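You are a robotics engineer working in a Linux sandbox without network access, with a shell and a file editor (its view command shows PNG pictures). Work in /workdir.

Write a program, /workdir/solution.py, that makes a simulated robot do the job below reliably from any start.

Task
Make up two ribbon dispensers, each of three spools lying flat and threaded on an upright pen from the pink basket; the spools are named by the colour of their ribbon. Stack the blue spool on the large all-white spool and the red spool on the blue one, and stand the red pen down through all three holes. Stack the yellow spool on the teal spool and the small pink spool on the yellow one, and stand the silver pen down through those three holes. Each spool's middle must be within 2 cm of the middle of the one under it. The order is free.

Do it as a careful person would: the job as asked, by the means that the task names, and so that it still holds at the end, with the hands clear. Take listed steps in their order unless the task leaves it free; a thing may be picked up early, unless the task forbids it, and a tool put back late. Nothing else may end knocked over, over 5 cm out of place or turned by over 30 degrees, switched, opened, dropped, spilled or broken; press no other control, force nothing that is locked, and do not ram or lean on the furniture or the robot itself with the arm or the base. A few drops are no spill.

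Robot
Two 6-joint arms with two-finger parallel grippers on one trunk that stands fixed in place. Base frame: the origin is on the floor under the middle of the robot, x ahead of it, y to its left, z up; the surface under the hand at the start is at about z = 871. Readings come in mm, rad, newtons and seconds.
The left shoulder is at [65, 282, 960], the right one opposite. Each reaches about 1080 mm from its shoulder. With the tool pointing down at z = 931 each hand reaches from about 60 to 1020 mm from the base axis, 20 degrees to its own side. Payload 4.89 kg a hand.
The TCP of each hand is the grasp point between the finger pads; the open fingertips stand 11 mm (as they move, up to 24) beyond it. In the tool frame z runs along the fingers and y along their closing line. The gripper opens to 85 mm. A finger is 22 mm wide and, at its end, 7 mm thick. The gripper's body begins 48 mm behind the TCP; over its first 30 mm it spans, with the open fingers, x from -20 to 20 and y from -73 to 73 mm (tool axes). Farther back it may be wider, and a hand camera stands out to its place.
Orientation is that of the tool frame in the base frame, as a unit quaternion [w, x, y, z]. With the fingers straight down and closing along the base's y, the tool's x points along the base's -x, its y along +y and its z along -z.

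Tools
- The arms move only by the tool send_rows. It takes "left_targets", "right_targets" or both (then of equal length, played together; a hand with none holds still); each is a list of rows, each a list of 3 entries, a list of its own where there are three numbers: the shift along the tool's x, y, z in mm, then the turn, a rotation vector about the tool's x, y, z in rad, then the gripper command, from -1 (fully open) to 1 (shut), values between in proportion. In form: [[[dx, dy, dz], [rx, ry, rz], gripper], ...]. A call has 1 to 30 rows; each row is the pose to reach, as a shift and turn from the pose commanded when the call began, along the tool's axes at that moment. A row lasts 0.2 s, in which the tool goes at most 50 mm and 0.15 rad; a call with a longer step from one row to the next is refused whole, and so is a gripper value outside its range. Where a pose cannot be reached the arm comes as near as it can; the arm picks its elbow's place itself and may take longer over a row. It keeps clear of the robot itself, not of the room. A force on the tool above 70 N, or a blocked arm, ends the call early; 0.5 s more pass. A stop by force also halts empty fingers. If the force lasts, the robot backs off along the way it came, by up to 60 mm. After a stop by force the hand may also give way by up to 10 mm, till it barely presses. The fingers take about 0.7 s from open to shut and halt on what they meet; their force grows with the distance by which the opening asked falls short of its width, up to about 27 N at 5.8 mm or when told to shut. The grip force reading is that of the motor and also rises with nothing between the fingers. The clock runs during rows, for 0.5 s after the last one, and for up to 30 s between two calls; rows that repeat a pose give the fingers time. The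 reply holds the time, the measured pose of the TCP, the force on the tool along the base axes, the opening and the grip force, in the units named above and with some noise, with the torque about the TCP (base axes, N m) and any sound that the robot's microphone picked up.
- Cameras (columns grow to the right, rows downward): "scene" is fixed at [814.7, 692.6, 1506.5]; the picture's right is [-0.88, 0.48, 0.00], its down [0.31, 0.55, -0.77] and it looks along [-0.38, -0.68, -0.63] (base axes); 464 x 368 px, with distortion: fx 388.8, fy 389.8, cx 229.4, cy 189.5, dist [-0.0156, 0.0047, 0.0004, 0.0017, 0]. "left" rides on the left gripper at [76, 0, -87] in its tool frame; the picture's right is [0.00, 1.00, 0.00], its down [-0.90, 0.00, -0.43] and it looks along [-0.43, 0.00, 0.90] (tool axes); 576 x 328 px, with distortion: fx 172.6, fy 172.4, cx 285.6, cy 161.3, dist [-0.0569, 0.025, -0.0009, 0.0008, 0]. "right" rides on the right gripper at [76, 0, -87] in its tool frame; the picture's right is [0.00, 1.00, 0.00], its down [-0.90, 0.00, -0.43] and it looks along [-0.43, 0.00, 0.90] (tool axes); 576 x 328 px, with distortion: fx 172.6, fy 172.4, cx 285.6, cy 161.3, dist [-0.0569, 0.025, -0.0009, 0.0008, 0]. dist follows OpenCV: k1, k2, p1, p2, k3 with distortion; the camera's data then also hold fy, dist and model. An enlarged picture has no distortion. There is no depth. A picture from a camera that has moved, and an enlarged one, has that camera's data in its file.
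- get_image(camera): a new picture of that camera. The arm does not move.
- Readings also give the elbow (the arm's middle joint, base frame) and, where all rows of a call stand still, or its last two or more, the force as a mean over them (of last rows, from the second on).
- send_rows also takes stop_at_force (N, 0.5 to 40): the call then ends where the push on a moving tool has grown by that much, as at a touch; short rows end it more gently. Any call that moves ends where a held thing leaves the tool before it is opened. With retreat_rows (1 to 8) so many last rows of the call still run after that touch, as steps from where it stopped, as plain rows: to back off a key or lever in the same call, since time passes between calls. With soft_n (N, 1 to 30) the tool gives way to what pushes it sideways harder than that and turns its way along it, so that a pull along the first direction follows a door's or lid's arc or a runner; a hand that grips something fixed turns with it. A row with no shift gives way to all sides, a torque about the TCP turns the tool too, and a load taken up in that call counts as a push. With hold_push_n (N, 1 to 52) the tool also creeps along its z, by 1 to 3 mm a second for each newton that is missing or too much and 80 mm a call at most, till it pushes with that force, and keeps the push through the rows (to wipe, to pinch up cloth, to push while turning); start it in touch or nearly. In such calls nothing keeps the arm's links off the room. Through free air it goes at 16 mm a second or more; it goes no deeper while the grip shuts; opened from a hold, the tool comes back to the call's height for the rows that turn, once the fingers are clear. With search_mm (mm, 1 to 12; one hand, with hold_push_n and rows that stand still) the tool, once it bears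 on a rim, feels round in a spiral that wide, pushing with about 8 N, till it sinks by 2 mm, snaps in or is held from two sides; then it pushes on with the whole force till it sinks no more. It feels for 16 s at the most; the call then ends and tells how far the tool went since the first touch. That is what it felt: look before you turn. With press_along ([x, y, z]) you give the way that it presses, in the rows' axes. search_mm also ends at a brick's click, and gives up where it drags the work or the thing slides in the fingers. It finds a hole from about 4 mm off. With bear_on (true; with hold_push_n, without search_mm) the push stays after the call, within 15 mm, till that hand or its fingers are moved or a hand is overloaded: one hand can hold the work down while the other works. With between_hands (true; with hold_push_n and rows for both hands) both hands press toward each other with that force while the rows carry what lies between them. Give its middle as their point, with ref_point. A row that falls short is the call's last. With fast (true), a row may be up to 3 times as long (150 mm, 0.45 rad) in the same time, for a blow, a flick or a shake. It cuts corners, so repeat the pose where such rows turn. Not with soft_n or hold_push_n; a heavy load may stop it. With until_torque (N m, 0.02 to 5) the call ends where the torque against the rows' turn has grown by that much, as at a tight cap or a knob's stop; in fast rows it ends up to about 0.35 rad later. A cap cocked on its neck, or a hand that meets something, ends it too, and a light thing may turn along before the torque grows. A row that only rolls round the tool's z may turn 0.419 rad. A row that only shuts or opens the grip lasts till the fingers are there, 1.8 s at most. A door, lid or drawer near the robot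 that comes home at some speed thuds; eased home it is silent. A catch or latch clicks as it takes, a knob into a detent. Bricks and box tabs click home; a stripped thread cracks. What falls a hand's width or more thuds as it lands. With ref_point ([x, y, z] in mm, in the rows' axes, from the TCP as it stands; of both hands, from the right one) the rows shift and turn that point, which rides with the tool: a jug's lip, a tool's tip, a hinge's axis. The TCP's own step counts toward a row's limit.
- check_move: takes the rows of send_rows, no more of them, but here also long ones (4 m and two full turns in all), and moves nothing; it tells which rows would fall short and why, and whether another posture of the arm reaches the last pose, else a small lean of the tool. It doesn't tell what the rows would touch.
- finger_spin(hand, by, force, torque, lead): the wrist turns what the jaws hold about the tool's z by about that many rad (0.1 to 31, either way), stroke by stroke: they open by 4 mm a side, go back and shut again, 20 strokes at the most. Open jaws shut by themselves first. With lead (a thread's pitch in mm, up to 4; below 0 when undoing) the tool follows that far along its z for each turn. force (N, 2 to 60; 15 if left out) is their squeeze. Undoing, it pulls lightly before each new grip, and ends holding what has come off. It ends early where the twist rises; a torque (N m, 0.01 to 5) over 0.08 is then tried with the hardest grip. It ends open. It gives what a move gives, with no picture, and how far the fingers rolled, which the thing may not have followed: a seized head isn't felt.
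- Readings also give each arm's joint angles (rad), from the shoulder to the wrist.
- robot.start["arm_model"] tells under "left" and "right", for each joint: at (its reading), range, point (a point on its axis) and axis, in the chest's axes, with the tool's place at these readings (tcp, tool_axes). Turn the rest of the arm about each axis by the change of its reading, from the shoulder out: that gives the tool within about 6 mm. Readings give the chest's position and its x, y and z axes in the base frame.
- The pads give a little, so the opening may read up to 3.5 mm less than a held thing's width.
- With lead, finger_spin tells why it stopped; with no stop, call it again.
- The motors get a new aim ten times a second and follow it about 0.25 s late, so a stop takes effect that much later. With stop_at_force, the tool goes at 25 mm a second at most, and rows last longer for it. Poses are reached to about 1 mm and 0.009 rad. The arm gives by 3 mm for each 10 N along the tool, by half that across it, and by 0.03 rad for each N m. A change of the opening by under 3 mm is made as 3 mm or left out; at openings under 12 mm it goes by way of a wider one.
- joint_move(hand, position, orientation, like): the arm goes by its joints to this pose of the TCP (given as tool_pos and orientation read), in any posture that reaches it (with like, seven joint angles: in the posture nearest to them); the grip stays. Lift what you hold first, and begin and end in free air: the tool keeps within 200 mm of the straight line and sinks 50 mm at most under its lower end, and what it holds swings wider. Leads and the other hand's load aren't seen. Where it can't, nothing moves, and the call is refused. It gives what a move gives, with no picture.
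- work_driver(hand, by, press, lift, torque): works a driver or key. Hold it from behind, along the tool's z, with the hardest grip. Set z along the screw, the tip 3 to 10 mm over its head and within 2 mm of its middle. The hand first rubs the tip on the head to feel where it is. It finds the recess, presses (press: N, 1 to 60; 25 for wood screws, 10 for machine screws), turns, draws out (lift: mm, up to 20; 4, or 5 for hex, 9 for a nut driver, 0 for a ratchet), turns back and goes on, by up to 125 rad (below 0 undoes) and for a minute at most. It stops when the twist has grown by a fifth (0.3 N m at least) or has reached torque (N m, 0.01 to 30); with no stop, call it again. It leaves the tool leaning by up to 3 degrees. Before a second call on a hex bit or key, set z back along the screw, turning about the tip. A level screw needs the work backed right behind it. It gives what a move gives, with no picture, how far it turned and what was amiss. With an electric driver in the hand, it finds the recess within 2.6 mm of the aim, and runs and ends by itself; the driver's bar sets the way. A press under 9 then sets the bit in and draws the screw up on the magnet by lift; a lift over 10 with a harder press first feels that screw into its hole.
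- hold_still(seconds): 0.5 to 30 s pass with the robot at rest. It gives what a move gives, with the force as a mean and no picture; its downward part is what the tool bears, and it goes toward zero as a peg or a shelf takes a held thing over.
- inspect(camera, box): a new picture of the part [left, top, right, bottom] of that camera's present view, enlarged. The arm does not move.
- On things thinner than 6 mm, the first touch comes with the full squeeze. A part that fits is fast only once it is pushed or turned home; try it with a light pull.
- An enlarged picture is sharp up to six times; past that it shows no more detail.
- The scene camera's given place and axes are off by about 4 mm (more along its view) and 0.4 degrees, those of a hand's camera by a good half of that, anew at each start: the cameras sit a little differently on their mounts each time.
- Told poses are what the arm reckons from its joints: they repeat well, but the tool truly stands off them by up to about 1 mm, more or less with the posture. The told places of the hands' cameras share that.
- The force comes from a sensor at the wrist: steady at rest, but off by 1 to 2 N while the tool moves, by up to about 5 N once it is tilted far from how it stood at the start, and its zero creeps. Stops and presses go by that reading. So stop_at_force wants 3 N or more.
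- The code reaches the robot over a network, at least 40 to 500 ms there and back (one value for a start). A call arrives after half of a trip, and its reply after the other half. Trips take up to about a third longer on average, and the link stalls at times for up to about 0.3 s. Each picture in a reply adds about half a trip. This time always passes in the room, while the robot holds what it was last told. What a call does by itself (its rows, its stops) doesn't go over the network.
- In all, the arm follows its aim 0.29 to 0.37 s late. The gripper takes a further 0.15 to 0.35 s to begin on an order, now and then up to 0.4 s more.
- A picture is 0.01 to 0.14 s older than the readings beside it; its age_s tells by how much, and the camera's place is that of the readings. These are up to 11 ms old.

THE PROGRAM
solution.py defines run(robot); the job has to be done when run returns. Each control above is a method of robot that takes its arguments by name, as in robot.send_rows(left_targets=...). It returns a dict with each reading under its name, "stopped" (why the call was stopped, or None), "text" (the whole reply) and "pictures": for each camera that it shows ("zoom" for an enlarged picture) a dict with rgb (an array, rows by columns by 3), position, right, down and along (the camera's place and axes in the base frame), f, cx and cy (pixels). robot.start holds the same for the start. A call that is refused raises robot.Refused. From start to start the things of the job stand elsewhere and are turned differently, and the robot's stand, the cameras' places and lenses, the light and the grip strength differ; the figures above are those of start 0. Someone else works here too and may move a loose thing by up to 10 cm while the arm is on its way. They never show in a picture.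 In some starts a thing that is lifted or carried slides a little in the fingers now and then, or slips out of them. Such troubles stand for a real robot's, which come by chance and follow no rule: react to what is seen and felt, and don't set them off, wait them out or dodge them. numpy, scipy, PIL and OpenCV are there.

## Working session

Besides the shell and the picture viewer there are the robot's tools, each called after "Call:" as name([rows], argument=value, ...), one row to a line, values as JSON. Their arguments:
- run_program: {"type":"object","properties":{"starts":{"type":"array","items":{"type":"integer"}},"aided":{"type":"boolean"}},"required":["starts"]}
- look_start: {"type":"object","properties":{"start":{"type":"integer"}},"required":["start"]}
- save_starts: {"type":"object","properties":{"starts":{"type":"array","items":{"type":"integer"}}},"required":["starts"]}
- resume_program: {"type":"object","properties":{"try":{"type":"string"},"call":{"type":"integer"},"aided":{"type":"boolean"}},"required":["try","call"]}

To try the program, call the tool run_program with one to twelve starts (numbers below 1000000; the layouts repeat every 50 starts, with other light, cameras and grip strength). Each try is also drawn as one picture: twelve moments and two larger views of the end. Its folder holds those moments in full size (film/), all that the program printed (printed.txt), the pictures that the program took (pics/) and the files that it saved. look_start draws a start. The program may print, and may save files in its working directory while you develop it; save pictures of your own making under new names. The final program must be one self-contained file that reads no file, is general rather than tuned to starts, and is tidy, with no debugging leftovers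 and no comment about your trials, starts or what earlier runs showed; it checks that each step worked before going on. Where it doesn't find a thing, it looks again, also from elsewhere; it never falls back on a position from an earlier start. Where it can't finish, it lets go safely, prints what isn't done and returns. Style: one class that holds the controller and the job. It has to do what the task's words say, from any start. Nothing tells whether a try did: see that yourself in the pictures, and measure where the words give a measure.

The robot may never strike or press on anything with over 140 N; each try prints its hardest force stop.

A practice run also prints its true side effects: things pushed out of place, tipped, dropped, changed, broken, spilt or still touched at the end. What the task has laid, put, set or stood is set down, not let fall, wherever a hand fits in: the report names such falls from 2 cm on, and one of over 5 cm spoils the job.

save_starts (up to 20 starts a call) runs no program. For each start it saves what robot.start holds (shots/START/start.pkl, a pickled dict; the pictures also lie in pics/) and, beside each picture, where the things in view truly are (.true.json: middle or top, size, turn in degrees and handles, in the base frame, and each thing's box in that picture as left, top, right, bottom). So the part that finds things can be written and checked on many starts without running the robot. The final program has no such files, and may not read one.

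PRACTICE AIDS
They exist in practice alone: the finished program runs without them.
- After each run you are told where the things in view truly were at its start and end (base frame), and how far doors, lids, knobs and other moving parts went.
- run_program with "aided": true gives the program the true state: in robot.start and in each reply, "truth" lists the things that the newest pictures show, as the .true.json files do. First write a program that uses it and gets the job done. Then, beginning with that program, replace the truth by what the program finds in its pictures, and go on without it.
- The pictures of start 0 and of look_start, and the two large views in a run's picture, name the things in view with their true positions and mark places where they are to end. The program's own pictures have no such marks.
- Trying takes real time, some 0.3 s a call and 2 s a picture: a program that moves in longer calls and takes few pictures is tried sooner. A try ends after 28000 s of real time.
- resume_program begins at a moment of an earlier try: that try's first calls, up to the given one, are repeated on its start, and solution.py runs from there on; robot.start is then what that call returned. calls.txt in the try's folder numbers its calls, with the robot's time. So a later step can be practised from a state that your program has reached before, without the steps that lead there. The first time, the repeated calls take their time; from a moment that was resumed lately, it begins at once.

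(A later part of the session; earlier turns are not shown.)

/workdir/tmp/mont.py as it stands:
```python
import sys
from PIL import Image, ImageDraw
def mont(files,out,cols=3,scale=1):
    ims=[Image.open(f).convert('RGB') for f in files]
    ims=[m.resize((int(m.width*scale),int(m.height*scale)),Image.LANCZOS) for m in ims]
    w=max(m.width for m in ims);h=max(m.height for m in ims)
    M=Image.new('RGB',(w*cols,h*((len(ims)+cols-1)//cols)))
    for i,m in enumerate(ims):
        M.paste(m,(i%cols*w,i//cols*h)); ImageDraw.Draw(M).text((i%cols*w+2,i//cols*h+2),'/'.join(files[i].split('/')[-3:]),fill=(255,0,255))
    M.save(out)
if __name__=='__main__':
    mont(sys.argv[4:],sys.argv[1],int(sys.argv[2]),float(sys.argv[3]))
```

View /workdir/tmp/a.png

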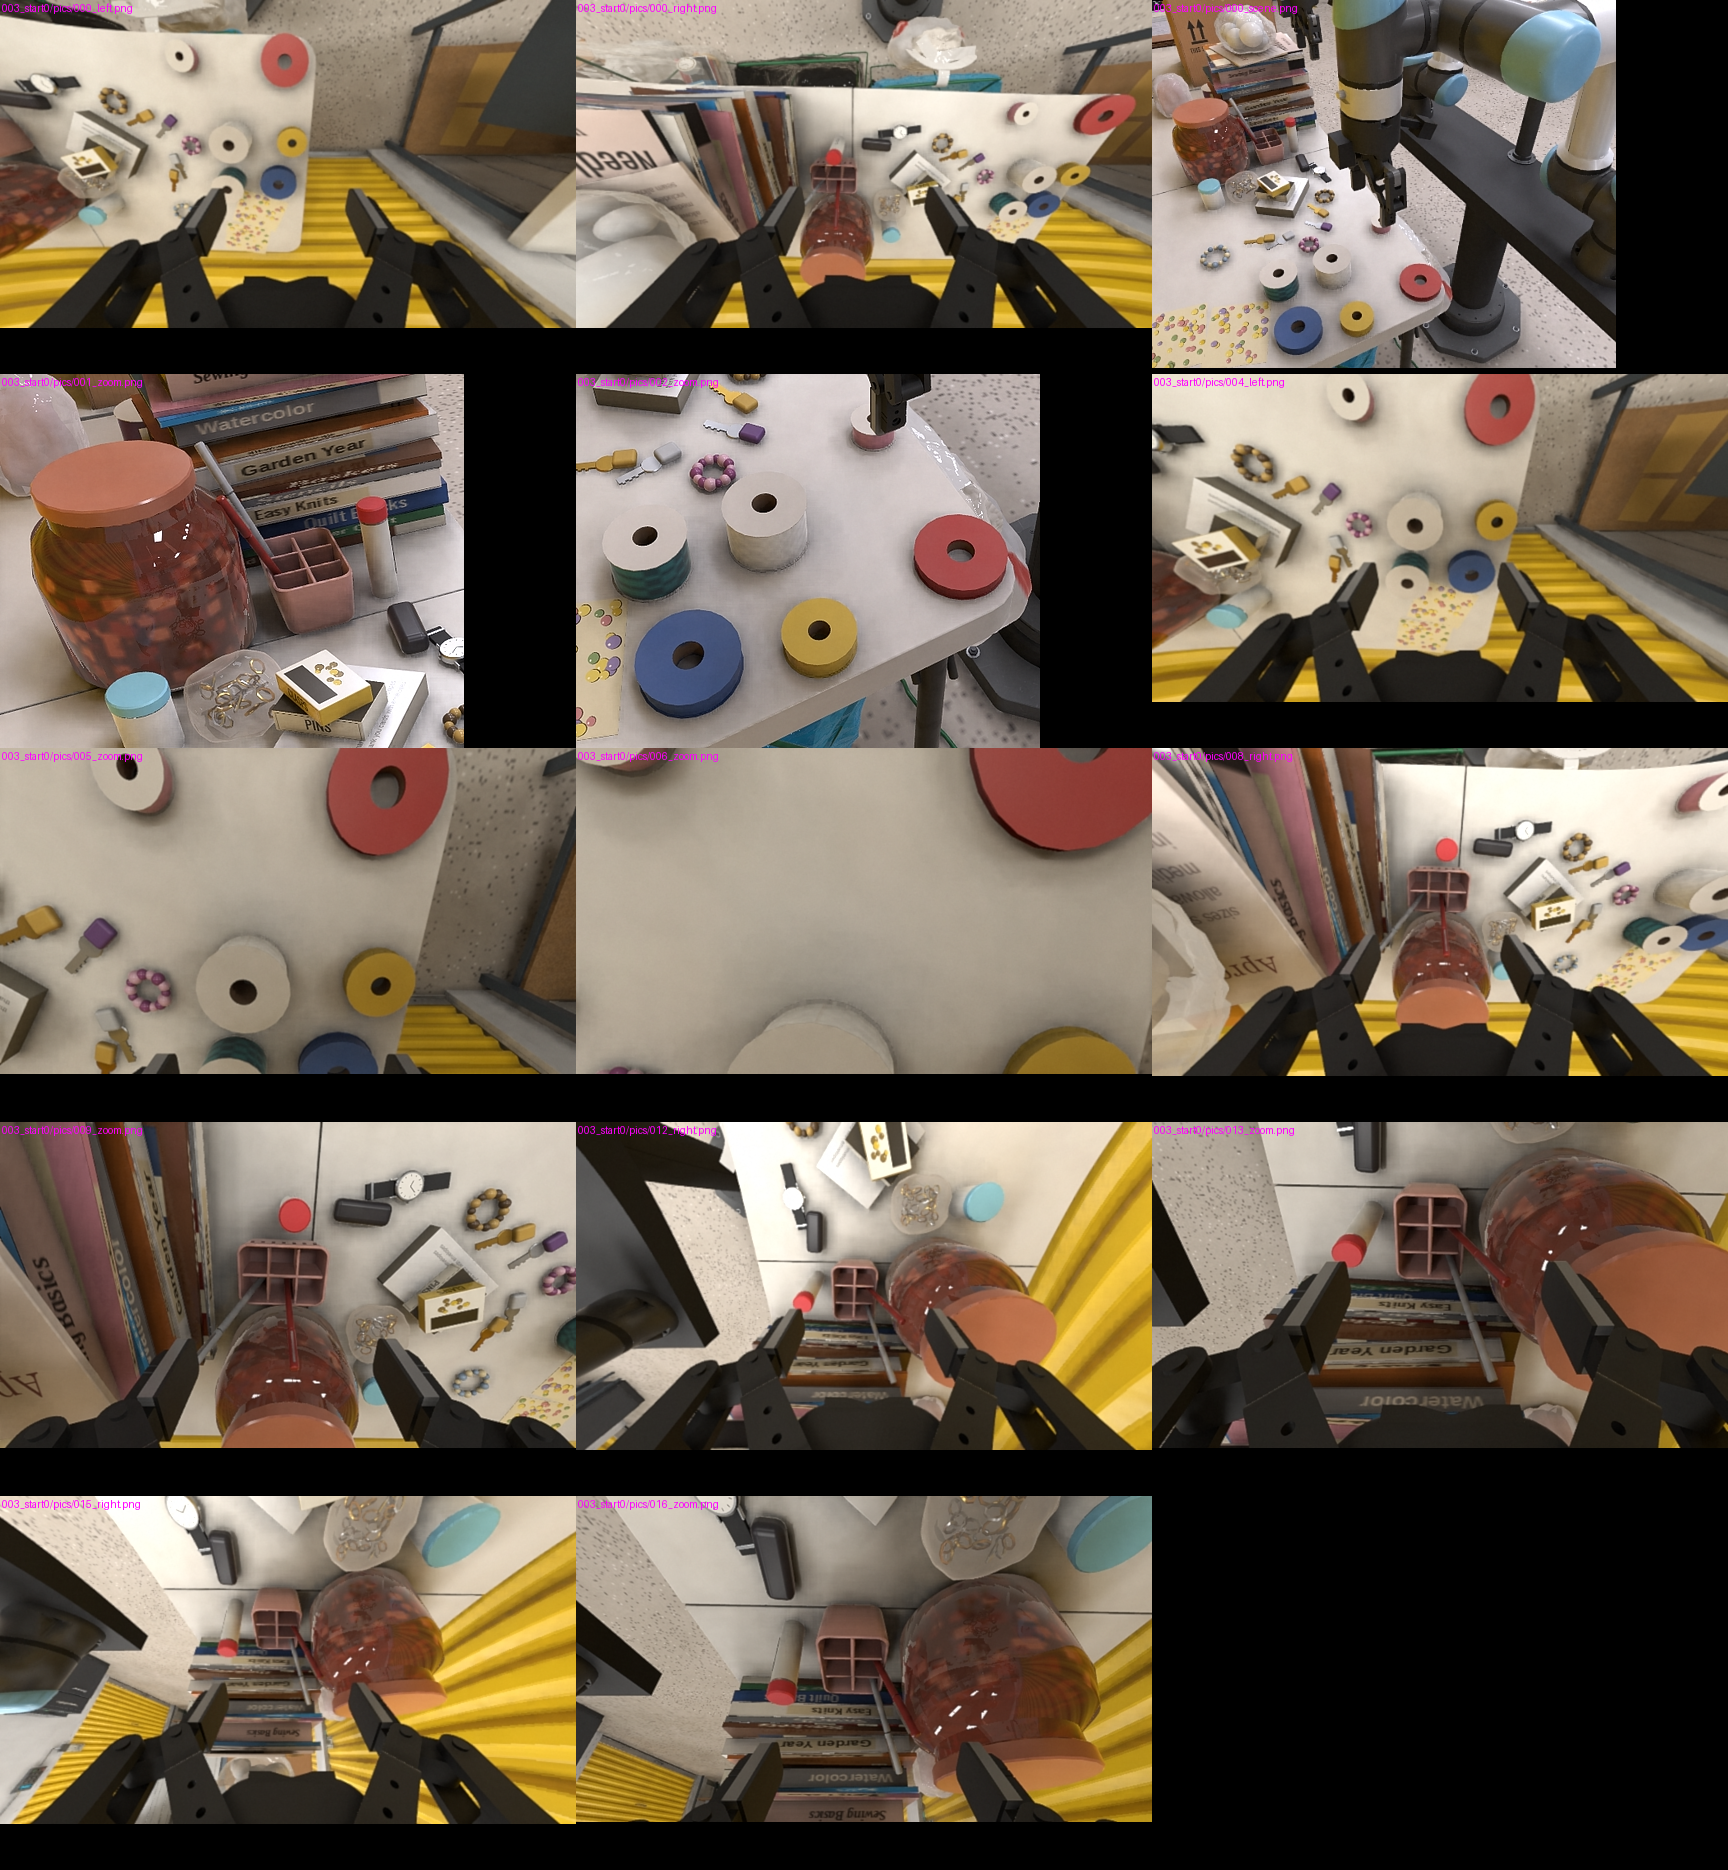

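View /workdir/runs/003_start0/film.png

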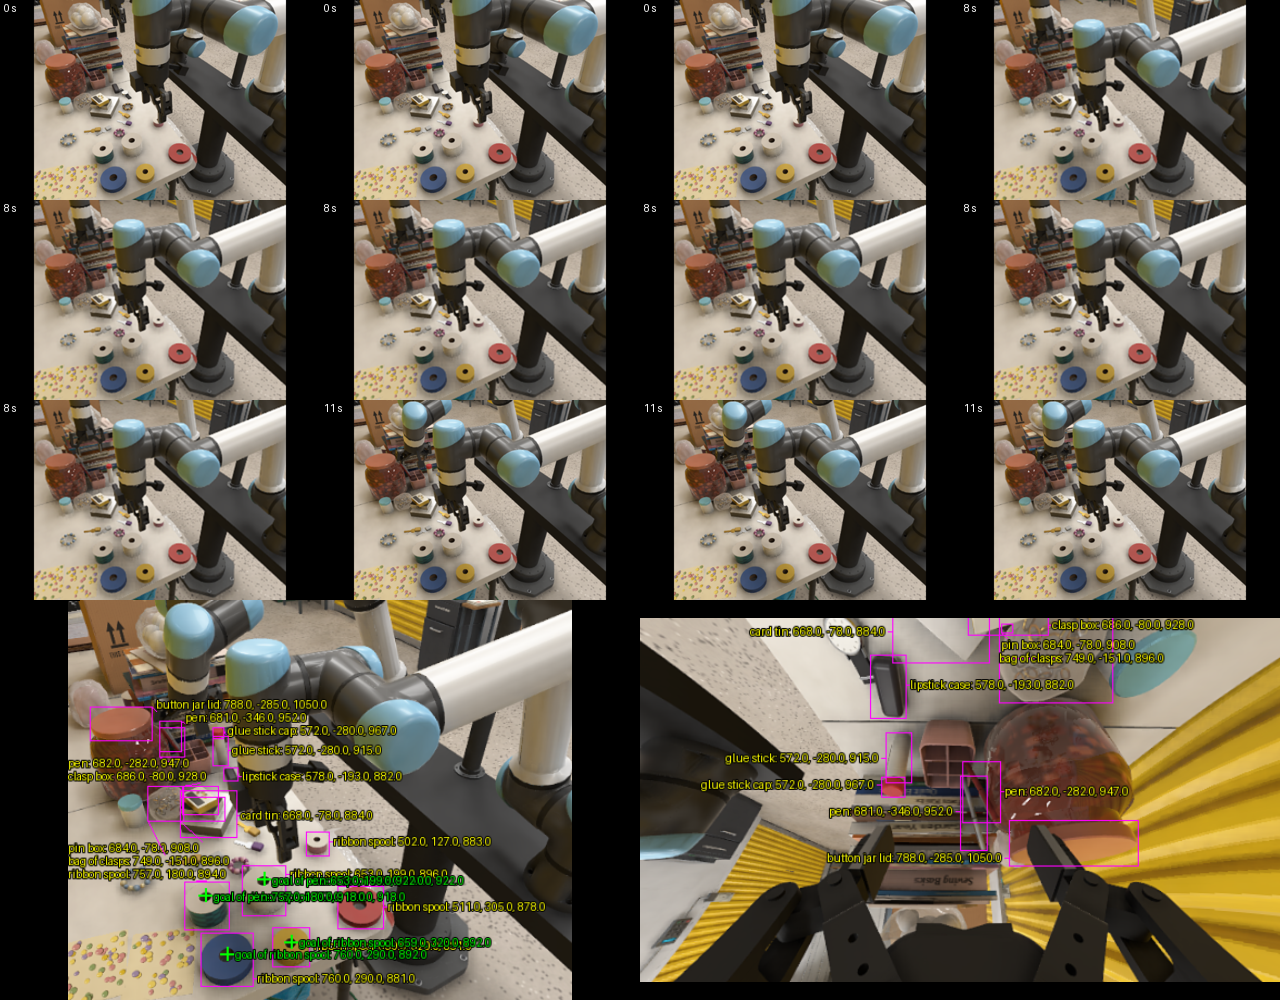

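```bash
cd /workdir; mkdir -p dev; cat > dev/base.py <<'E'
import numpy as np, pickle, time
from scipy.spatial.transform import Rotation as Rot
np.set_printoptions(precision=2,suppress=True,linewidth=200)
def rz(a): return Rot.from_euler('z',a,degrees=True).as_matrix()
def ry(a): return Rot.from_euler('y',a,degrees=True).as_matrix()
def rx(a): return Rot.from_euler('x',a,degrees=True).as_matrix()
def down(yaw=0,tilt=0): return rz(yaw)@ry(-tilt)@np.diag([-1,1,-1.])
def ext(w): return 11+np.sqrt(57.15**2-(w/2-5.7)**2)-43.7
class B:
    def __init__(s,robot):
        s.robot=robot; s.r=robot.start; s.g={'left':-1,'right':-1}; s.out=[]
    def pose(s,h):
        q=s.r[h+'_orientation']
        return np.array(s.r[h+'_tool_pos'],float),Rot.from_quat([q[1],q[2],q[3],q[0]]).as_matrix()
    def send(s,h,rows,**k):
        s.r=r=s.robot.send_rows(**{h+'_targets':rows},**k)
        extra=[l for l in r['text'].split('\n') if not l.startswith(('left','right','chest','time_s'))]
        print(f"{r['time_s']:.1f}",h,r[h+'_tool_pos'],r[h+'_orientation'],'F',r[h+'_ft_force'],'T',r[h+'_ft_torque'],'w',r[h+'_grip_width'],r[h+'_gripper_force'],r['stopped'],extra)
        return r
    def mv(s,h,p=None,R=None,step=40,**k):
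        p0,R0=s.pose(h)
        p=p0 if p is None else np.array(p,float); R=R0 if R is None else R
        d=R0.T@(p-p0); w=Rot.from_matrix(R0.T@R).as_rotvec()
        n=int(max(np.linalg.norm(d)/step,np.linalg.norm(w)/0.14))+1
        if n>29:
            s.mv(h,p0+(p-p0)/2,R0@Rot.from_rotvec(w/2).as_matrix(),step,**k); return s.mv(h,p,R,step,**k)
        rows=[[list(d*(i+1)/n),list(w*(i+1)/n),s.g[h]] for i in range(n)]
        if not k: rows.append(rows[-1])
        return s.send(h,rows,**k)
    def up(s,h,dz,**k): return s.mv(h,s.pose(h)[0]+[0,0,dz],**k)
    def grip(s,h,w):
        s.g[h]=float(np.clip(1-2*w/85,-1,1))
        return s.send(h,[[[0,0,0],[0,0,0],s.g[h]]]*2)
    def pic(s,c,tag=''):
        r=s.robot.get_image(camera=c); s.out.append((tag,c,dict(s.r),r)); return r
    def zoom(s,c,P,half,tag='',cam=None):
        if c=='scene':
            k=s.robot.start['pictures']['scene']; o=k['position']; A=np.array([k['right'],k['down'],k['along']])
        else:
            k=s.robot.start['pictures'][c]; p,R=s.pose(c); o=p+R@[75.7,0,-86.7]; A=np.array([[0,1,0],[-.902,0,-.432],[-.432,0,.902]])@R.T
        q=A@(np.array(P)-o); u=k['cx']+k['f']*q[0]/q[2]; v=k['cy']+k['f']*q[1]/q[2]; r=half*k['f']/q[2]
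        H,W=k['rgb'].shape[:2]
        box=[int(np.clip(u-r,0,W-20)),int(np.clip(v-r,0,H-20)),int(np.clip(u+r,20,W)),int(np.clip(v+r,20,H))]
        r=s.robot.inspect(camera=c,box=box); s.out.append((tag,c,dict(s.r),r)); return r
    def truth(s,names=('ribbon spool','pen')):
        r=s.robot.get_image(camera='scene')
        for t in r.get('truth',[]):
            if t['name'] in names: print('   ',t)
        return r.get('truth')
    def save(s): pickle.dump(s.out,open('out.pkl','wb'))
E
cat > dev/e1.py <<'E'
def run(robot):
    b=B(robot); L='left'
    # shape of blue
    b.mv(L,[760+76,290,935],down(0)); b.zoom(L,[760,290,891],46); b.zoom(L,[760,290,891],16)
    b.mv(L,[760,290,960],down(0))
    b.mv(L,[760,290,915],down(0)); b.pic(L); b.zoom(L,[760,290,891],50)
    b.mv(L,[760,290,885],down(0),stop_at_force=5); b.pic(L); b.zoom(L,[760,290,891],50)
    b.up(L,40)
    b.mv(L,[760,290,915],down(18))
    b.mv(L,[760,290,886],down(18),stop_at_force=5); b.pic(L)
    b.grip(L,0); b.zoom(L,[760,290,891],50)
    b.up(L,70); b.truth(); b.zoom('scene',b.pose(L)[0]+[0,0,50],110)
    b.up(L,-80,stop_at_force=4); b.grip(L,85); b.up(L,90); b.truth()
    b.mv(L,[659,320,970],down(0)); b.mv(L,[659,320,893]); b.grip(L,0); b.zoom(L,[659,320,891],40); b.grip(L,85); b.up(L,80)
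    b.mv(L,[511,305,970],down(0)); b.mv(L,[511,305,905]); b.mv(L,[511,305,886],stop_at_force=5);b.zoom(L,[511,305,885],50); b.grip(L,0); b.grip(L,85); b.up(L,60)
    b.mv(L,[560,230,930]); b.mv(L,[560,230,870],stop_at_force=4); b.up(L,30); b.grip(L,45); b.mv(L,[560,230,870],stop_at_force=4); b.up(L,30); b.grip(L,0); b.mv(L,[560,230,870],stop_at_force=4); b.up(L,100)
    b.truth()
    b.save()
E
cat dev/base.py dev/e1.py > solution.py
```

```text
(no output)
```

Call:
run_program(starts=[0], aided=true)

```text
start 0: the program ran to its end; ended at 61 s after 46 calls; force stops 0; side effects: none; picture: runs/004_start0/film.png
truly, at the start (base frame, mm): ribbon spool middle [760.0, 290.0, 881.0], turned -90.0 degrees; ribbon spool middle [653.0, 199.0, 896.0], turned -153.0 degrees; ribbon spool middle [511.0, 305.0, 878.0], turned -136.0 degrees; ribbon spool middle [659.0, 320.0, 881.0], turned 121.0 degrees; ribbon spool middle [757.0, 180.0, 894.0], turned 88.0 degrees; ribbon spool middle [502.0, 127.0, 883.0], turned 163.0 degrees; pen middle [681.0, -346.0, 952.0], turned -98.0 degrees; pen middle [682.0, -282.0, 947.0], turned -91.0 degrees; glue stick cap middle [572.0, -280.0, 967.0], turned -90.0 degrees; glue stick middle [572.0, -280.0, 915.0], turned -90.0 degrees; pattern packet middle [610.0, -492.0, 1111.0], turned -76.0 degrees; bag of foam balls middle [600.0, -513.0, 1162.0], turned -90.0 degrees; lipstick case middle [578.0, -193.0, 882.0], turned -96.0 degrees; button jar lid middle [788.0, -285.0, 1050.0], turned -90.0 degrees; magazine middle [591.0, -517.0, 1105.0], turned -88.0 degrees; magazine middle [591.0, -519.0, 1099.0], turned -94.0 degrees
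truly, at the end (base frame, mm): ribbon spool middle [760.0, 290.0, 881.0], turned -90.0 degrees; ribbon spool middle [653.0, 199.0, 896.0], turned -153.0 degrees; ribbon spool middle [511.0, 305.0, 878.0], turned -136.0 degrees; ribbon spool middle [659.0, 319.0, 881.0], turned 121.0 degrees; ribbon spool middle [757.0, 180.0, 894.0], turned 88.0 degrees; ribbon spool middle [502.0, 127.0, 883.0], turned 163.0 degrees; pen middle [681.0, -346.0, 952.0], turned -98.0 degrees; pen middle [682.0, -282.0, 947.0], turned -91.0 degrees; wired bead ring middle [669.0, 101.0, 877.0], turned -70.0 degrees; key middle [629.0, 52.0, 876.0], turned -50.0 degrees; glue stick cap middle [572.0, -280.0, 967.0], turned -90.0 degrees; key middle [611.0, 2.0, 876.0], turned -70.0 degrees; key middle [723.0, 58.0, 876.0], turned 10.0 degrees; glue stick middle [572.0, -280.0, 915.0], turned -90.0 degrees; wired bead ring middle [576.0, -35.0, 877.0], turned -90.0 degrees; pattern packet middle [610.0, -492.0, 1111.0], turned -76.0 degrees
0.02] w 85.2 0.1 None []
52.0 left [559.7, 230.0, 912.6] [0.0, 0.0, 1.0, -0.001] F [0.3, 0.5, 0.5] T [-0.05, 0.04, 0.02] w 45.2 0.0 None []
53.9 left [560.1, 230.1, 893.4] [0.0, 0.0, 1.0, -0.001] F [1.5, -0.3, 3.0] T [0.01, 0.14, 0.0] w 45.2 0.1 stopped in row 2 (left hand): the force on the tool changed by as much as was asked; the commanded pose now lies on the row's line, as far along as the tool got ["stopped in row 2 (left hand): the force on the tool changed by as much as was asked; the commanded pose now lies on the row's line, as far along as the tool got"]
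55.1 left [559.9, 230.2, 922.8] [0.0, 0.0, 1.0, -0.001] F [0.5, 0.0, -0.3] T [0.01, 0.05, -0.01] w 45.2 0.0 None []
57.0 left [559.9, 230.2, 922.8] [0.0, 0.0, 1.0, -0.001] F [0.5, 0.0, -0.4] T [0.01, 0.06, 0.0] w 0.0 19.6 None []
59.2 left [560.0, 230.1, 895.4] [0.0, 0.0, 1.0, -0.001] F [0.5, 0.5, 1.5] T [-0.11, 0.06, 0.01] w 0.0 19.9 stopped in row 2 (left hand): the force on the tool changed by as much as was asked; the commanded pose now lies on the row's line, as far along as the tool got ["stopped in row 2 (left hand): the force on the tool changed by as much as was asked; the commanded pose now lies on the row's line, as far along as the tool got"]
60.8 left [560.0, 229.5, 995.3] [0.0, 0.0, 1.0, -0.001] F [-0.4, -0.2, 0.1] T [0.04, -0.05, -0.01] w 0.0 19.2 None []
    {'name': 'ribbon spool', 'centre': [760.0, 290.0, 881.0], 'size': [84.0, 80.0, 20.0], 'yaw': -90.0, 'tilt': 0, 'foot_top_z': [871.0, 891.0]}
    {'name': 'ribbon spool', 'centre': [653.0, 199.0, 896.0], 'size': [76.0, 72.0, 50.0], 'yaw': -153.0, 'tilt': 0, 'foot_top_z': [871.0, 921.0]}
    {'name': 'ribbon spool', 'centre': [511.0, 305.0, 878.0], 'size': [84.0, 80.0, 14.0], 'yaw': -136.0, 'tilt': 0, 'foot_top_z': [871.0, 885.0]}
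    {'name': 'ribbon spool', 'centre': [659.0, 319.0, 881.0], 'size': [62.0, 59.0, 20.0], 'yaw': 121.0, 'tilt': 0, 'foot_top_z': [871.0, 891.0]}
    {'name': 'ribbon spool', 'centre': [757.0, 180.0, 894.0], 'size': [72.0, 68.0, 45.0], 'yaw': 88.0, 'tilt': 1, 'foot_top_z': [871.0, 917.0]}
    {'name': 'ribbon spool', 'centre': [502.0, 127.0, 883.0], 'size': [48.0, 46.0, 24.0], 'yaw': 163.0, 'tilt': 0, 'foot_top_z': [871.0, 895.0]}
    {'name': 'pen', 'centre': [681.0, -346.0, 952.0], 'size': [9.0, 8.0, 170.0], 'yaw': -98.0, 'tilt': 28, 'foot_top_z': [874.0, 1030.0]}
    {'name': 'pen', 'centre': [682.0, -282.0, 947.0], 'size': [9.0, 8.0, 150.0], 'yaw': -91.0, 'tilt': 20, 'foot_top_z': [875.0, 1018.0]}
```

```bash
cd /workdir; grep -v "^    " runs/004_start0/printed.txt | cut -c1-190; python3 tmp/mont.py tmp/a.png 3 1 $(ls runs/004_start0/pics/*.png | grep -v -e 000_ -e scene)
```

```text
2.5 left [836.1, 290.9, 934.9] [0.0, -0.001, 1.0, 0.0] F [-0.4, 0.3, -0.1] T [-0.04, -0.07, 0.02] w 85.2 0.0 None []
4.6 left [759.9, 289.8, 959.9] [0.001, -0.001, 1.0, 0.0] F [0.2, -0.5, -0.8] T [0.07, 0.01, 0.0] w 85.2 0.1 None []
6.0 left [760.2, 289.9, 915.0] [0.0, 0.004, 1.0, 0.0] F [0.1, 0.3, -0.1] T [-0.03, 0.01, 0.0] w 85.2 0.0 None []
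8.4 left [759.8, 290.4, 885.3] [-0.001, -0.001, 1.0, 0.0] F [0.9, -0.1, 0.9] T [0.03, 0.12, 0.01] w 85.2 0.1 None []
10.2 left [759.4, 290.2, 925.3] [0.0, -0.001, 1.0, 0.0] F [0.7, 0.6, -0.6] T [-0.06, 0.09, -0.02] w 85.2 0.2 None []
11.8 left [760.6, 289.7, 915.0] [-0.001, -0.158, 0.987, 0.001] F [-0.1, 0.3, -0.1] T [-0.02, -0.01, 0.02] w 85.2 0.2 None []
13.9 left [759.9, 290.2, 886.0] [-0.001, -0.157, 0.988, 0.001] F [1.2, 0.1, 0.4] T [0.0, 0.18, 0.0] w 85.2 0.1 None []
16.3 left [760.0, 290.1, 886.3] [-0.001, -0.157, 0.988, 0.0] F [0.3, 0.3, 0.6] T [-0.03, 0.05, 0.0] w 80.0 26.7 None []
17.9 left [759.7, 290.4, 956.1] [-0.001, -0.157, 0.988, 0.0] F [0.1, 0.3, 0.0] T [-0.02, 0.01, -0.01] w 80.0 26.8 None []
22.3 left [760.2, 290.3, 886.0] [-0.001, -0.157, 0.988, -0.001] F [0.5, -0.1, 0.8] T [-0.04, 0.04, 0.03] w 80.0 27.2 stopped in row 3 (left hand): the force on the tool changed by as much as
23.9 left [760.2, 290.3, 886.0] [-0.001, -0.157, 0.988, 0.0] F [0.4, -0.2, -0.2] T [0.02, 0.06, 0.02] w 85.2 0.1 None []
25.4 left [759.7, 289.9, 976.1] [-0.001, -0.157, 0.988, 0.0] F [0.5, -0.6, -0.2] T [0.11, 0.07, 0.01] w 85.2 0.0 None []
27.2 left [658.7, 320.9, 969.2] [0.002, 0.0, 1.0, -0.003] F [0.8, 0.5, 0.5] T [-0.07, 0.09, 0.0] w 85.2 0.0 None []
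28.6 left [659.2, 319.7, 893.4] [0.002, 0.0, 1.0, -0.003] F [0.3, 0.0, 0.4] T [-0.01, 0.03, 0.03] w 85.2 0.1 None []
31.0 left [659.2, 319.7, 893.4] [0.002, 0.0, 1.0, -0.003] F [0.2, -0.1, 0.5] T [0.01, 0.03, 0.02] w 61.5 26.4 None []
32.8 left [659.2, 319.7, 893.4] [0.002, 0.0, 1.0, -0.003] F [0.2, -0.3, 0.0] T [0.03, 0.04, 0.01] w 85.2 0.1 None []
34.4 left [659.0, 319.5, 973.2] [0.001, 0.0, 1.0, -0.001] F [0.2, -0.3, 0.0] T [0.05, 0.04, -0.02] w 85.2 0.2 None []
36.1 left [511.3, 306.0, 970.1] [0.001, 0.0, 1.0, -0.001] F [0.1, 0.0, -0.4] T [0.04, 0.01, 0.0] w 85.2 0.1 None []
37.5 left [510.9, 304.4, 904.8] [0.001, 0.0, 1.0, -0.001] F [0.4, 0.0, 0.4] T [0.01, 0.06, -0.01] w 85.2 0.2 None []
39.0 left [511.0, 304.9, 886.2] [0.001, 0.0, 1.0, -0.001] F [-0.4, 0.0, -0.1] T [0.03, -0.05, 0.02] w 85.2 0.1 None []
41.5 left [510.9, 304.9, 886.4] [0.001, 0.0, 1.0, -0.001] F [-0.3, -0.1, 0.2] T [0.05, -0.04, 0.02] w 82.8 26.5 None []
43.2 left [510.9, 304.9, 886.5] [0.001, 0.0, 1.0, -0.001] F [-0.5, -0.1, 0.0] T [0.04, -0.07, 0.02] w 85.2 0.1 None []
44.6 left [510.9, 305.0, 946.5] [0.001, 0.0, 1.0, -0.001] F [-0.1, -0.1, -0.4] T [0.01, -0.01, 0.0] w 85.2 0.0 None []
46.2 left [560.3, 229.8, 929.2] [0.0, 0.0, 1.0, -0.001] F [0.5, 0.0, 0.9] T [0.01, 0.09, 0.0] w 85.2 0.0 None []
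49.1 left [560.4, 229.9, 882.4] [0.0, 0.0, 1.0, 0.0] F [0.0, -0.7, 2.0] T [0.05, 0.02, -0.01] w 85.2 0.2 stopped in row 2 (left hand): the force on the tool changed by as much as was asked; 
50.3 left [559.8, 230.0, 912.6] [0.0, 0.0, 1.0, -0.001] F [0.4, 0.8, 0.5] T [-0.1, 0.05, 0.02] w 85.2 0.1 None []
52.0 left [559.7, 230.0, 912.6] [0.0, 0.0, 1.0, -0.001] F [0.3, 0.5, 0.5] T [-0.05, 0.04, 0.02] w 45.2 0.0 None []
53.9 left [560.1, 230.1, 893.4] [0.0, 0.0, 1.0, -0.001] F [1.5, -0.3, 3.0] T [0.01, 0.14, 0.0] w 45.2 0.1 stopped in row 2 (left hand): the force on the tool changed by as much as was asked;
55.1 left [559.9, 230.2, 922.8] [0.0, 0.0, 1.0, -0.001] F [0.5, 0.0, -0.3] T [0.01, 0.05, -0.01] w 45.2 0.0 None []
57.0 left [559.9, 230.2, 922.8] [0.0, 0.0, 1.0, -0.001] F [0.5, 0.0, -0.4] T [0.01, 0.06, 0.0] w 0.0 19.6 None []
59.2 left [560.0, 230.1, 895.4] [0.0, 0.0, 1.0, -0.001] F [0.5, 0.5, 1.5] T [-0.11, 0.06, 0.01] w 0.0 19.9 stopped in row 2 (left hand): the force on the tool changed by as much as was asked
60.8 left [560.0, 229.5, 995.3] [0.0, 0.0, 1.0, -0.001] F [-0.4, -0.2, 0.1] T [0.04, -0.05, -0.01] w 0.0 19.2 None []
```

View /workdir/tmp/a.png

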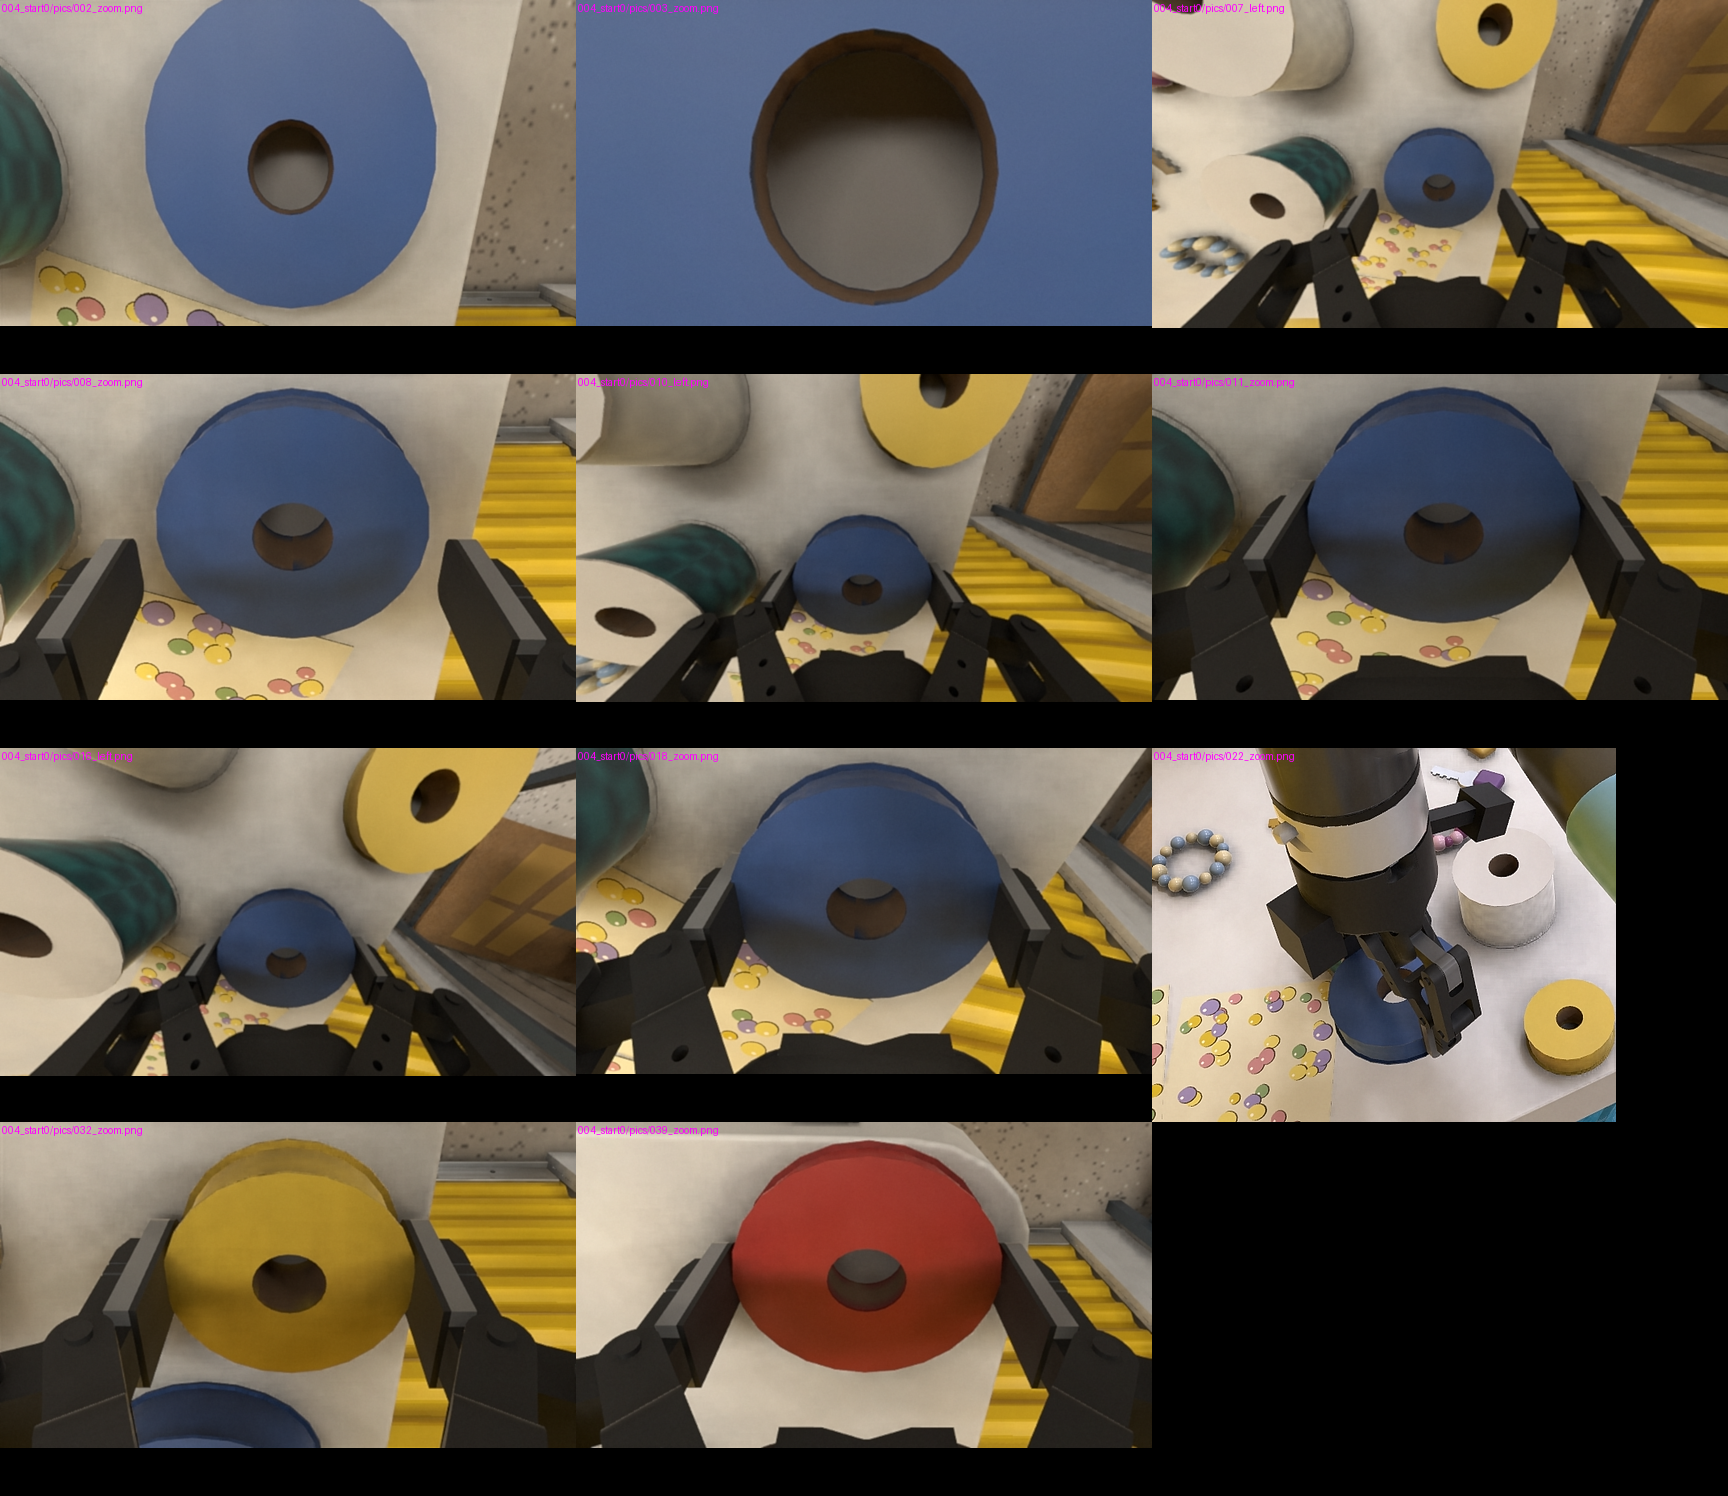

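```bash
cd /workdir; cat > dev/e2.py <<'E'
def run(robot):
    b=B(robot); L='left'; R='right'
    b.mv(R,[560,-60,1080],down(0))
    b.mv(L,[560,200,1190],down(-90,64.5))
    b.zoom(L,[560,-60,1190],170,'grip0')
    b.mv(R,None,down(90)); b.zoom(L,[560,-60,1190],170,'grip90')
    b.grip(R,30); b.zoom(L,[560,-60,1190],170,'grip90c')
    b.grip(R,85)
    b.mv(L,[560,300,1150],down(0))
    C=np.array([680,-310,960.])
    def view(az,el,d):
        # camera looks at C along azimuth az, el degrees below level
        Rm=down(az,64.5-el+12)
        o=C-d*np.array([np.cos(np.radians(el))*np.cos(np.radians(az)),np.cos(np.radians(el))*np.sin(np.radians(az)),-np.sin(np.radians(el))])
        p=o-Rm@[75.7,0,-86.7]
        print('view',az,el,d,p)
        b.mv(R,p,Rm); b.zoom(R,C,110,f'pen')
    view(0,60,300); view(-20,45,300); view(-45,45,300); view(-70,45,300); view(-90,45,300); view(-110,45,320); view(-90,70,290); view(-60,25,290)
    b.mv(R,[560,-200,1150],down(0))
    b.save()
E
cat dev/base.py dev/e2.py > solution.py
```

```text
(no output)
```

Call:
run_program(starts=[0])

```text
start 0: the program ran to its end; ended at 39 s after 26 calls; force stops 0; side effects: none; picture: runs/005_start0/film.png
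truly, at the start (base frame, mm): ribbon spool middle [760.0, 290.0, 881.0], turned -90.0 degrees; ribbon spool middle [653.0, 199.0, 896.0], turned -153.0 degrees; ribbon spool middle [511.0, 305.0, 878.0], turned -136.0 degrees; ribbon spool middle [659.0, 320.0, 881.0], turned 121.0 degrees; ribbon spool middle [757.0, 180.0, 894.0], turned 88.0 degrees; ribbon spool middle [502.0, 127.0, 883.0], turned 163.0 degrees; pen middle [681.0, -346.0, 952.0], turned -98.0 degrees; pen middle [682.0, -282.0, 947.0], turned -91.0 degrees; glue stick cap middle [572.0, -280.0, 967.0], turned -90.0 degrees; glue stick middle [572.0, -280.0, 915.0], turned -90.0 degrees; pattern packet middle [610.0, -492.0, 1111.0], turned -76.0 degrees; bag of foam balls middle [600.0, -513.0, 1162.0], turned -90.0 degrees; lipstick case middle [578.0, -193.0, 882.0], turned -96.0 degrees; button jar lid middle [788.0, -285.0, 1050.0], turned -90.0 degrees; magazine middle [591.0, -517.0, 1105.0], turned -88.0 degrees; magazine middle [591.0, -519.0, 1099.0], turned -94.0 degrees
truly, at the end (base frame, mm): ribbon spool middle [760.0, 290.0, 881.0], turned -90.0 degrees; ribbon spool middle [653.0, 199.0, 896.0], turned -153.0 degrees; ribbon spool middle [511.0, 305.0, 878.0], turned -136.0 degrees; ribbon spool middle [659.0, 320.0, 881.0], turned 121.0 degrees; ribbon spool middle [757.0, 180.0, 894.0], turned 88.0 degrees; ribbon spool middle [502.0, 127.0, 883.0], turned 163.0 degrees; pen middle [681.0, -346.0, 952.0], turned -98.0 degrees; pen middle [682.0, -282.0, 947.0], turned -91.0 degrees; glue stick cap middle [572.0, -280.0, 967.0], turned -90.0 degrees; glue stick middle [572.0, -280.0, 915.0], turned -90.0 degrees; button jar lid middle [788.0, -285.0, 1050.0], turned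 -90.0 degrees; lipstick case middle [578.0, -193.0, 882.0], turned -96.0 degrees; wristwatch middle [548.0, -139.0, 877.0], turned -82.0 degrees; clasp box middle [686.0, -80.0, 928.0], turned -75.0 degrees; pink pen basket middle [645.0, -290.0, 900.0], turned -92.0 degrees; pin box middle [684.0, -78.0, 908.0], turned -40.0 degrees
2.0 right [559.7, -59.9, 1079.7] [0.0, 0.0, 1.0, -0.001] F [-0.1, -0.3, 0.1] T [0.02, -0.03, -0.01] w 85.2 0.1 None []
5.8 left [560.1, 199.9, 1190.5] [0.377, 0.598, 0.6, -0.376] F [-0.6, -1.3, -4.6] T [-0.49, -0.05, 0.11] w 85.2 0.1 None []
9.4 right [559.9, -60.0, 1080.1] [0.001, 0.707, -0.707, -0.001] F [0.4, -0.1, 0.0] T [0.01, 0.05, 0.0] w 85.2 0.1 None []
11.4 right [559.9, -60.0, 1080.1] [-0.001, -0.707, 0.708, 0.001] F [0.2, 0.0, 0.0] T [-0.02, 0.03, 0.0] w 30.0 0.1 None []
13.9 right [559.9, -60.0, 1080.1] [-0.001, -0.707, 0.708, 0.001] F [0.2, 0.2, 0.2] T [-0.04, 0.02, 0.01] w 85.2 0.0 None []
17.6 left [560.2, 300.1, 1150.0] [0.001, 0.003, 1.0, 0.0] F [0.0, 0.4, 0.5] T [-0.04, 0.02, 0.01] w 85.2 0.0 None []
view 0 60 300 [ 627.21 -310.   1158.18]
21.0 right [627.5, -309.5, 1158.1] [0.145, -0.001, 0.989, 0.0] F [-0.1, 0.6, -0.4] T [-0.08, -0.01, -0.07] w 85.2 0.0 None []
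view -20 45 300 [ 583.88 -275.02 1137.76]
23.0 right [584.1, -274.9, 1138.5] [0.267, 0.168, 0.948, -0.046] F [0.3, 0.4, -0.8] T [-0.02, 0.0, -0.14] w 85.2 0.0 None []
view -45 45 300 [ 607.67 -237.67 1137.76]
24.9 right [607.5, -237.9, 1137.5] [0.25, 0.369, 0.889, -0.105] F [0.4, 1.4, -1.0] T [-0.18, -0.01, -0.19] w 85.2 0.0 None []
view -70 45 300 [ 645.02 -213.88 1137.76]
26.9 right [644.2, -213.8, 1137.2] [0.224, 0.55, 0.79, -0.154] F [0.3, 1.3, -0.7] T [-0.15, 0.0, -0.1] w 85.2 0.0 None []
view -90 45 300 [ 680.   -207.71 1137.76]
28.7 right [680.6, -207.9, 1138.0] [0.19, 0.681, 0.68, -0.193] F [0.5, 1.4, -0.9] T [-0.18, 0.03, -0.06] w 85.2 0.1 None []
view -110 45 320 [ 719.82 -200.59 1151.9 ]
30.6 right [719.6, -200.4, 1151.4] [0.158, 0.787, 0.553, -0.222] F [0.7, 0.9, -0.4] T [-0.09, 0.04, 0.0] w 85.2 0.0 None []
view -90 70 290 [ 680.   -295.84 1154.94]
32.6 right [680.1, -295.0, 1155.3] [0.042, 0.709, 0.703, -0.041] F [0.0, 0.4, -0.1] T [-0.06, -0.02, 0.01] w 85.2 0.1 None []
view -60 25 290 [ 606.07 -181.96 1087.83]
35.2 right [605.0, -181.9, 1088.7] [0.373, 0.451, 0.782, -0.215] F [0.6, 2.0, -1.3] T [-0.2, -0.01, -0.28] w 85.2 0.1 None []
38.4 right [560.2, -200.6, 1149.6] [0.002, 0.0, 1.0, -0.002] F [-0.1, 0.2, -0.2] T [-0.05, -0.02, -0.01] w 85.2 0.1 None []
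```

```bash
cd /workdir; python3 tmp/mont.py tmp/a.png 3 1 $(ls runs/005_start0/pics/*.png | grep -v -e 000_ -e scene)
cat > tmp/g.py <<'E'
import pickle,numpy as np,cv2
out=pickle.load(open('runs/005_start0/out.pkl','rb'))
ims=[]
for tag,c,st,r in out[:3]:
    p=r['pictures']['zoom']; A=np.array([p['right'],p['down'],p['along']])
    xs,zs=np.meshgrid(np.arange(-130,130,.5),np.arange(300,-40,-.5))
    P=np.stack([560+xs,-60+0*xs,1080+zs],-1); q=(P-p['position'])@A.T
    u=(p['cx']+p['f']*q[...,0]/q[...,2]).astype('f4'); v=(p['cy']+p['f']*q[...,1]/q[...,2]).astype('f4')
    im=cv2.remap(p['rgb'],u,v,cv2.INTER_CUBIC); im=(255*(im/255.)**.6).astype('u1')
    for x in range(-120,130,20):
        cv2.line(im,((x+130)*2,0),((x+130)*2,680),(0,160,0),1); cv2.putText(im,str(x),((x+130)*2,675),0,.35,(255,0,0))
    for z in range(-20,300,20):
        cv2.line(im,(0,(300-z)*2),(520,(300-z)*2),(0,160,0),1); cv2.putText(im,str(z),(0,(300-z)*2),0,.35,(255,0,0))
    ims.append(im)
cv2.imwrite('tmp/b.png',np.hstack(ims)[...,::-1])
E
python3 tmp/g.py
```

```text
(no output)
```

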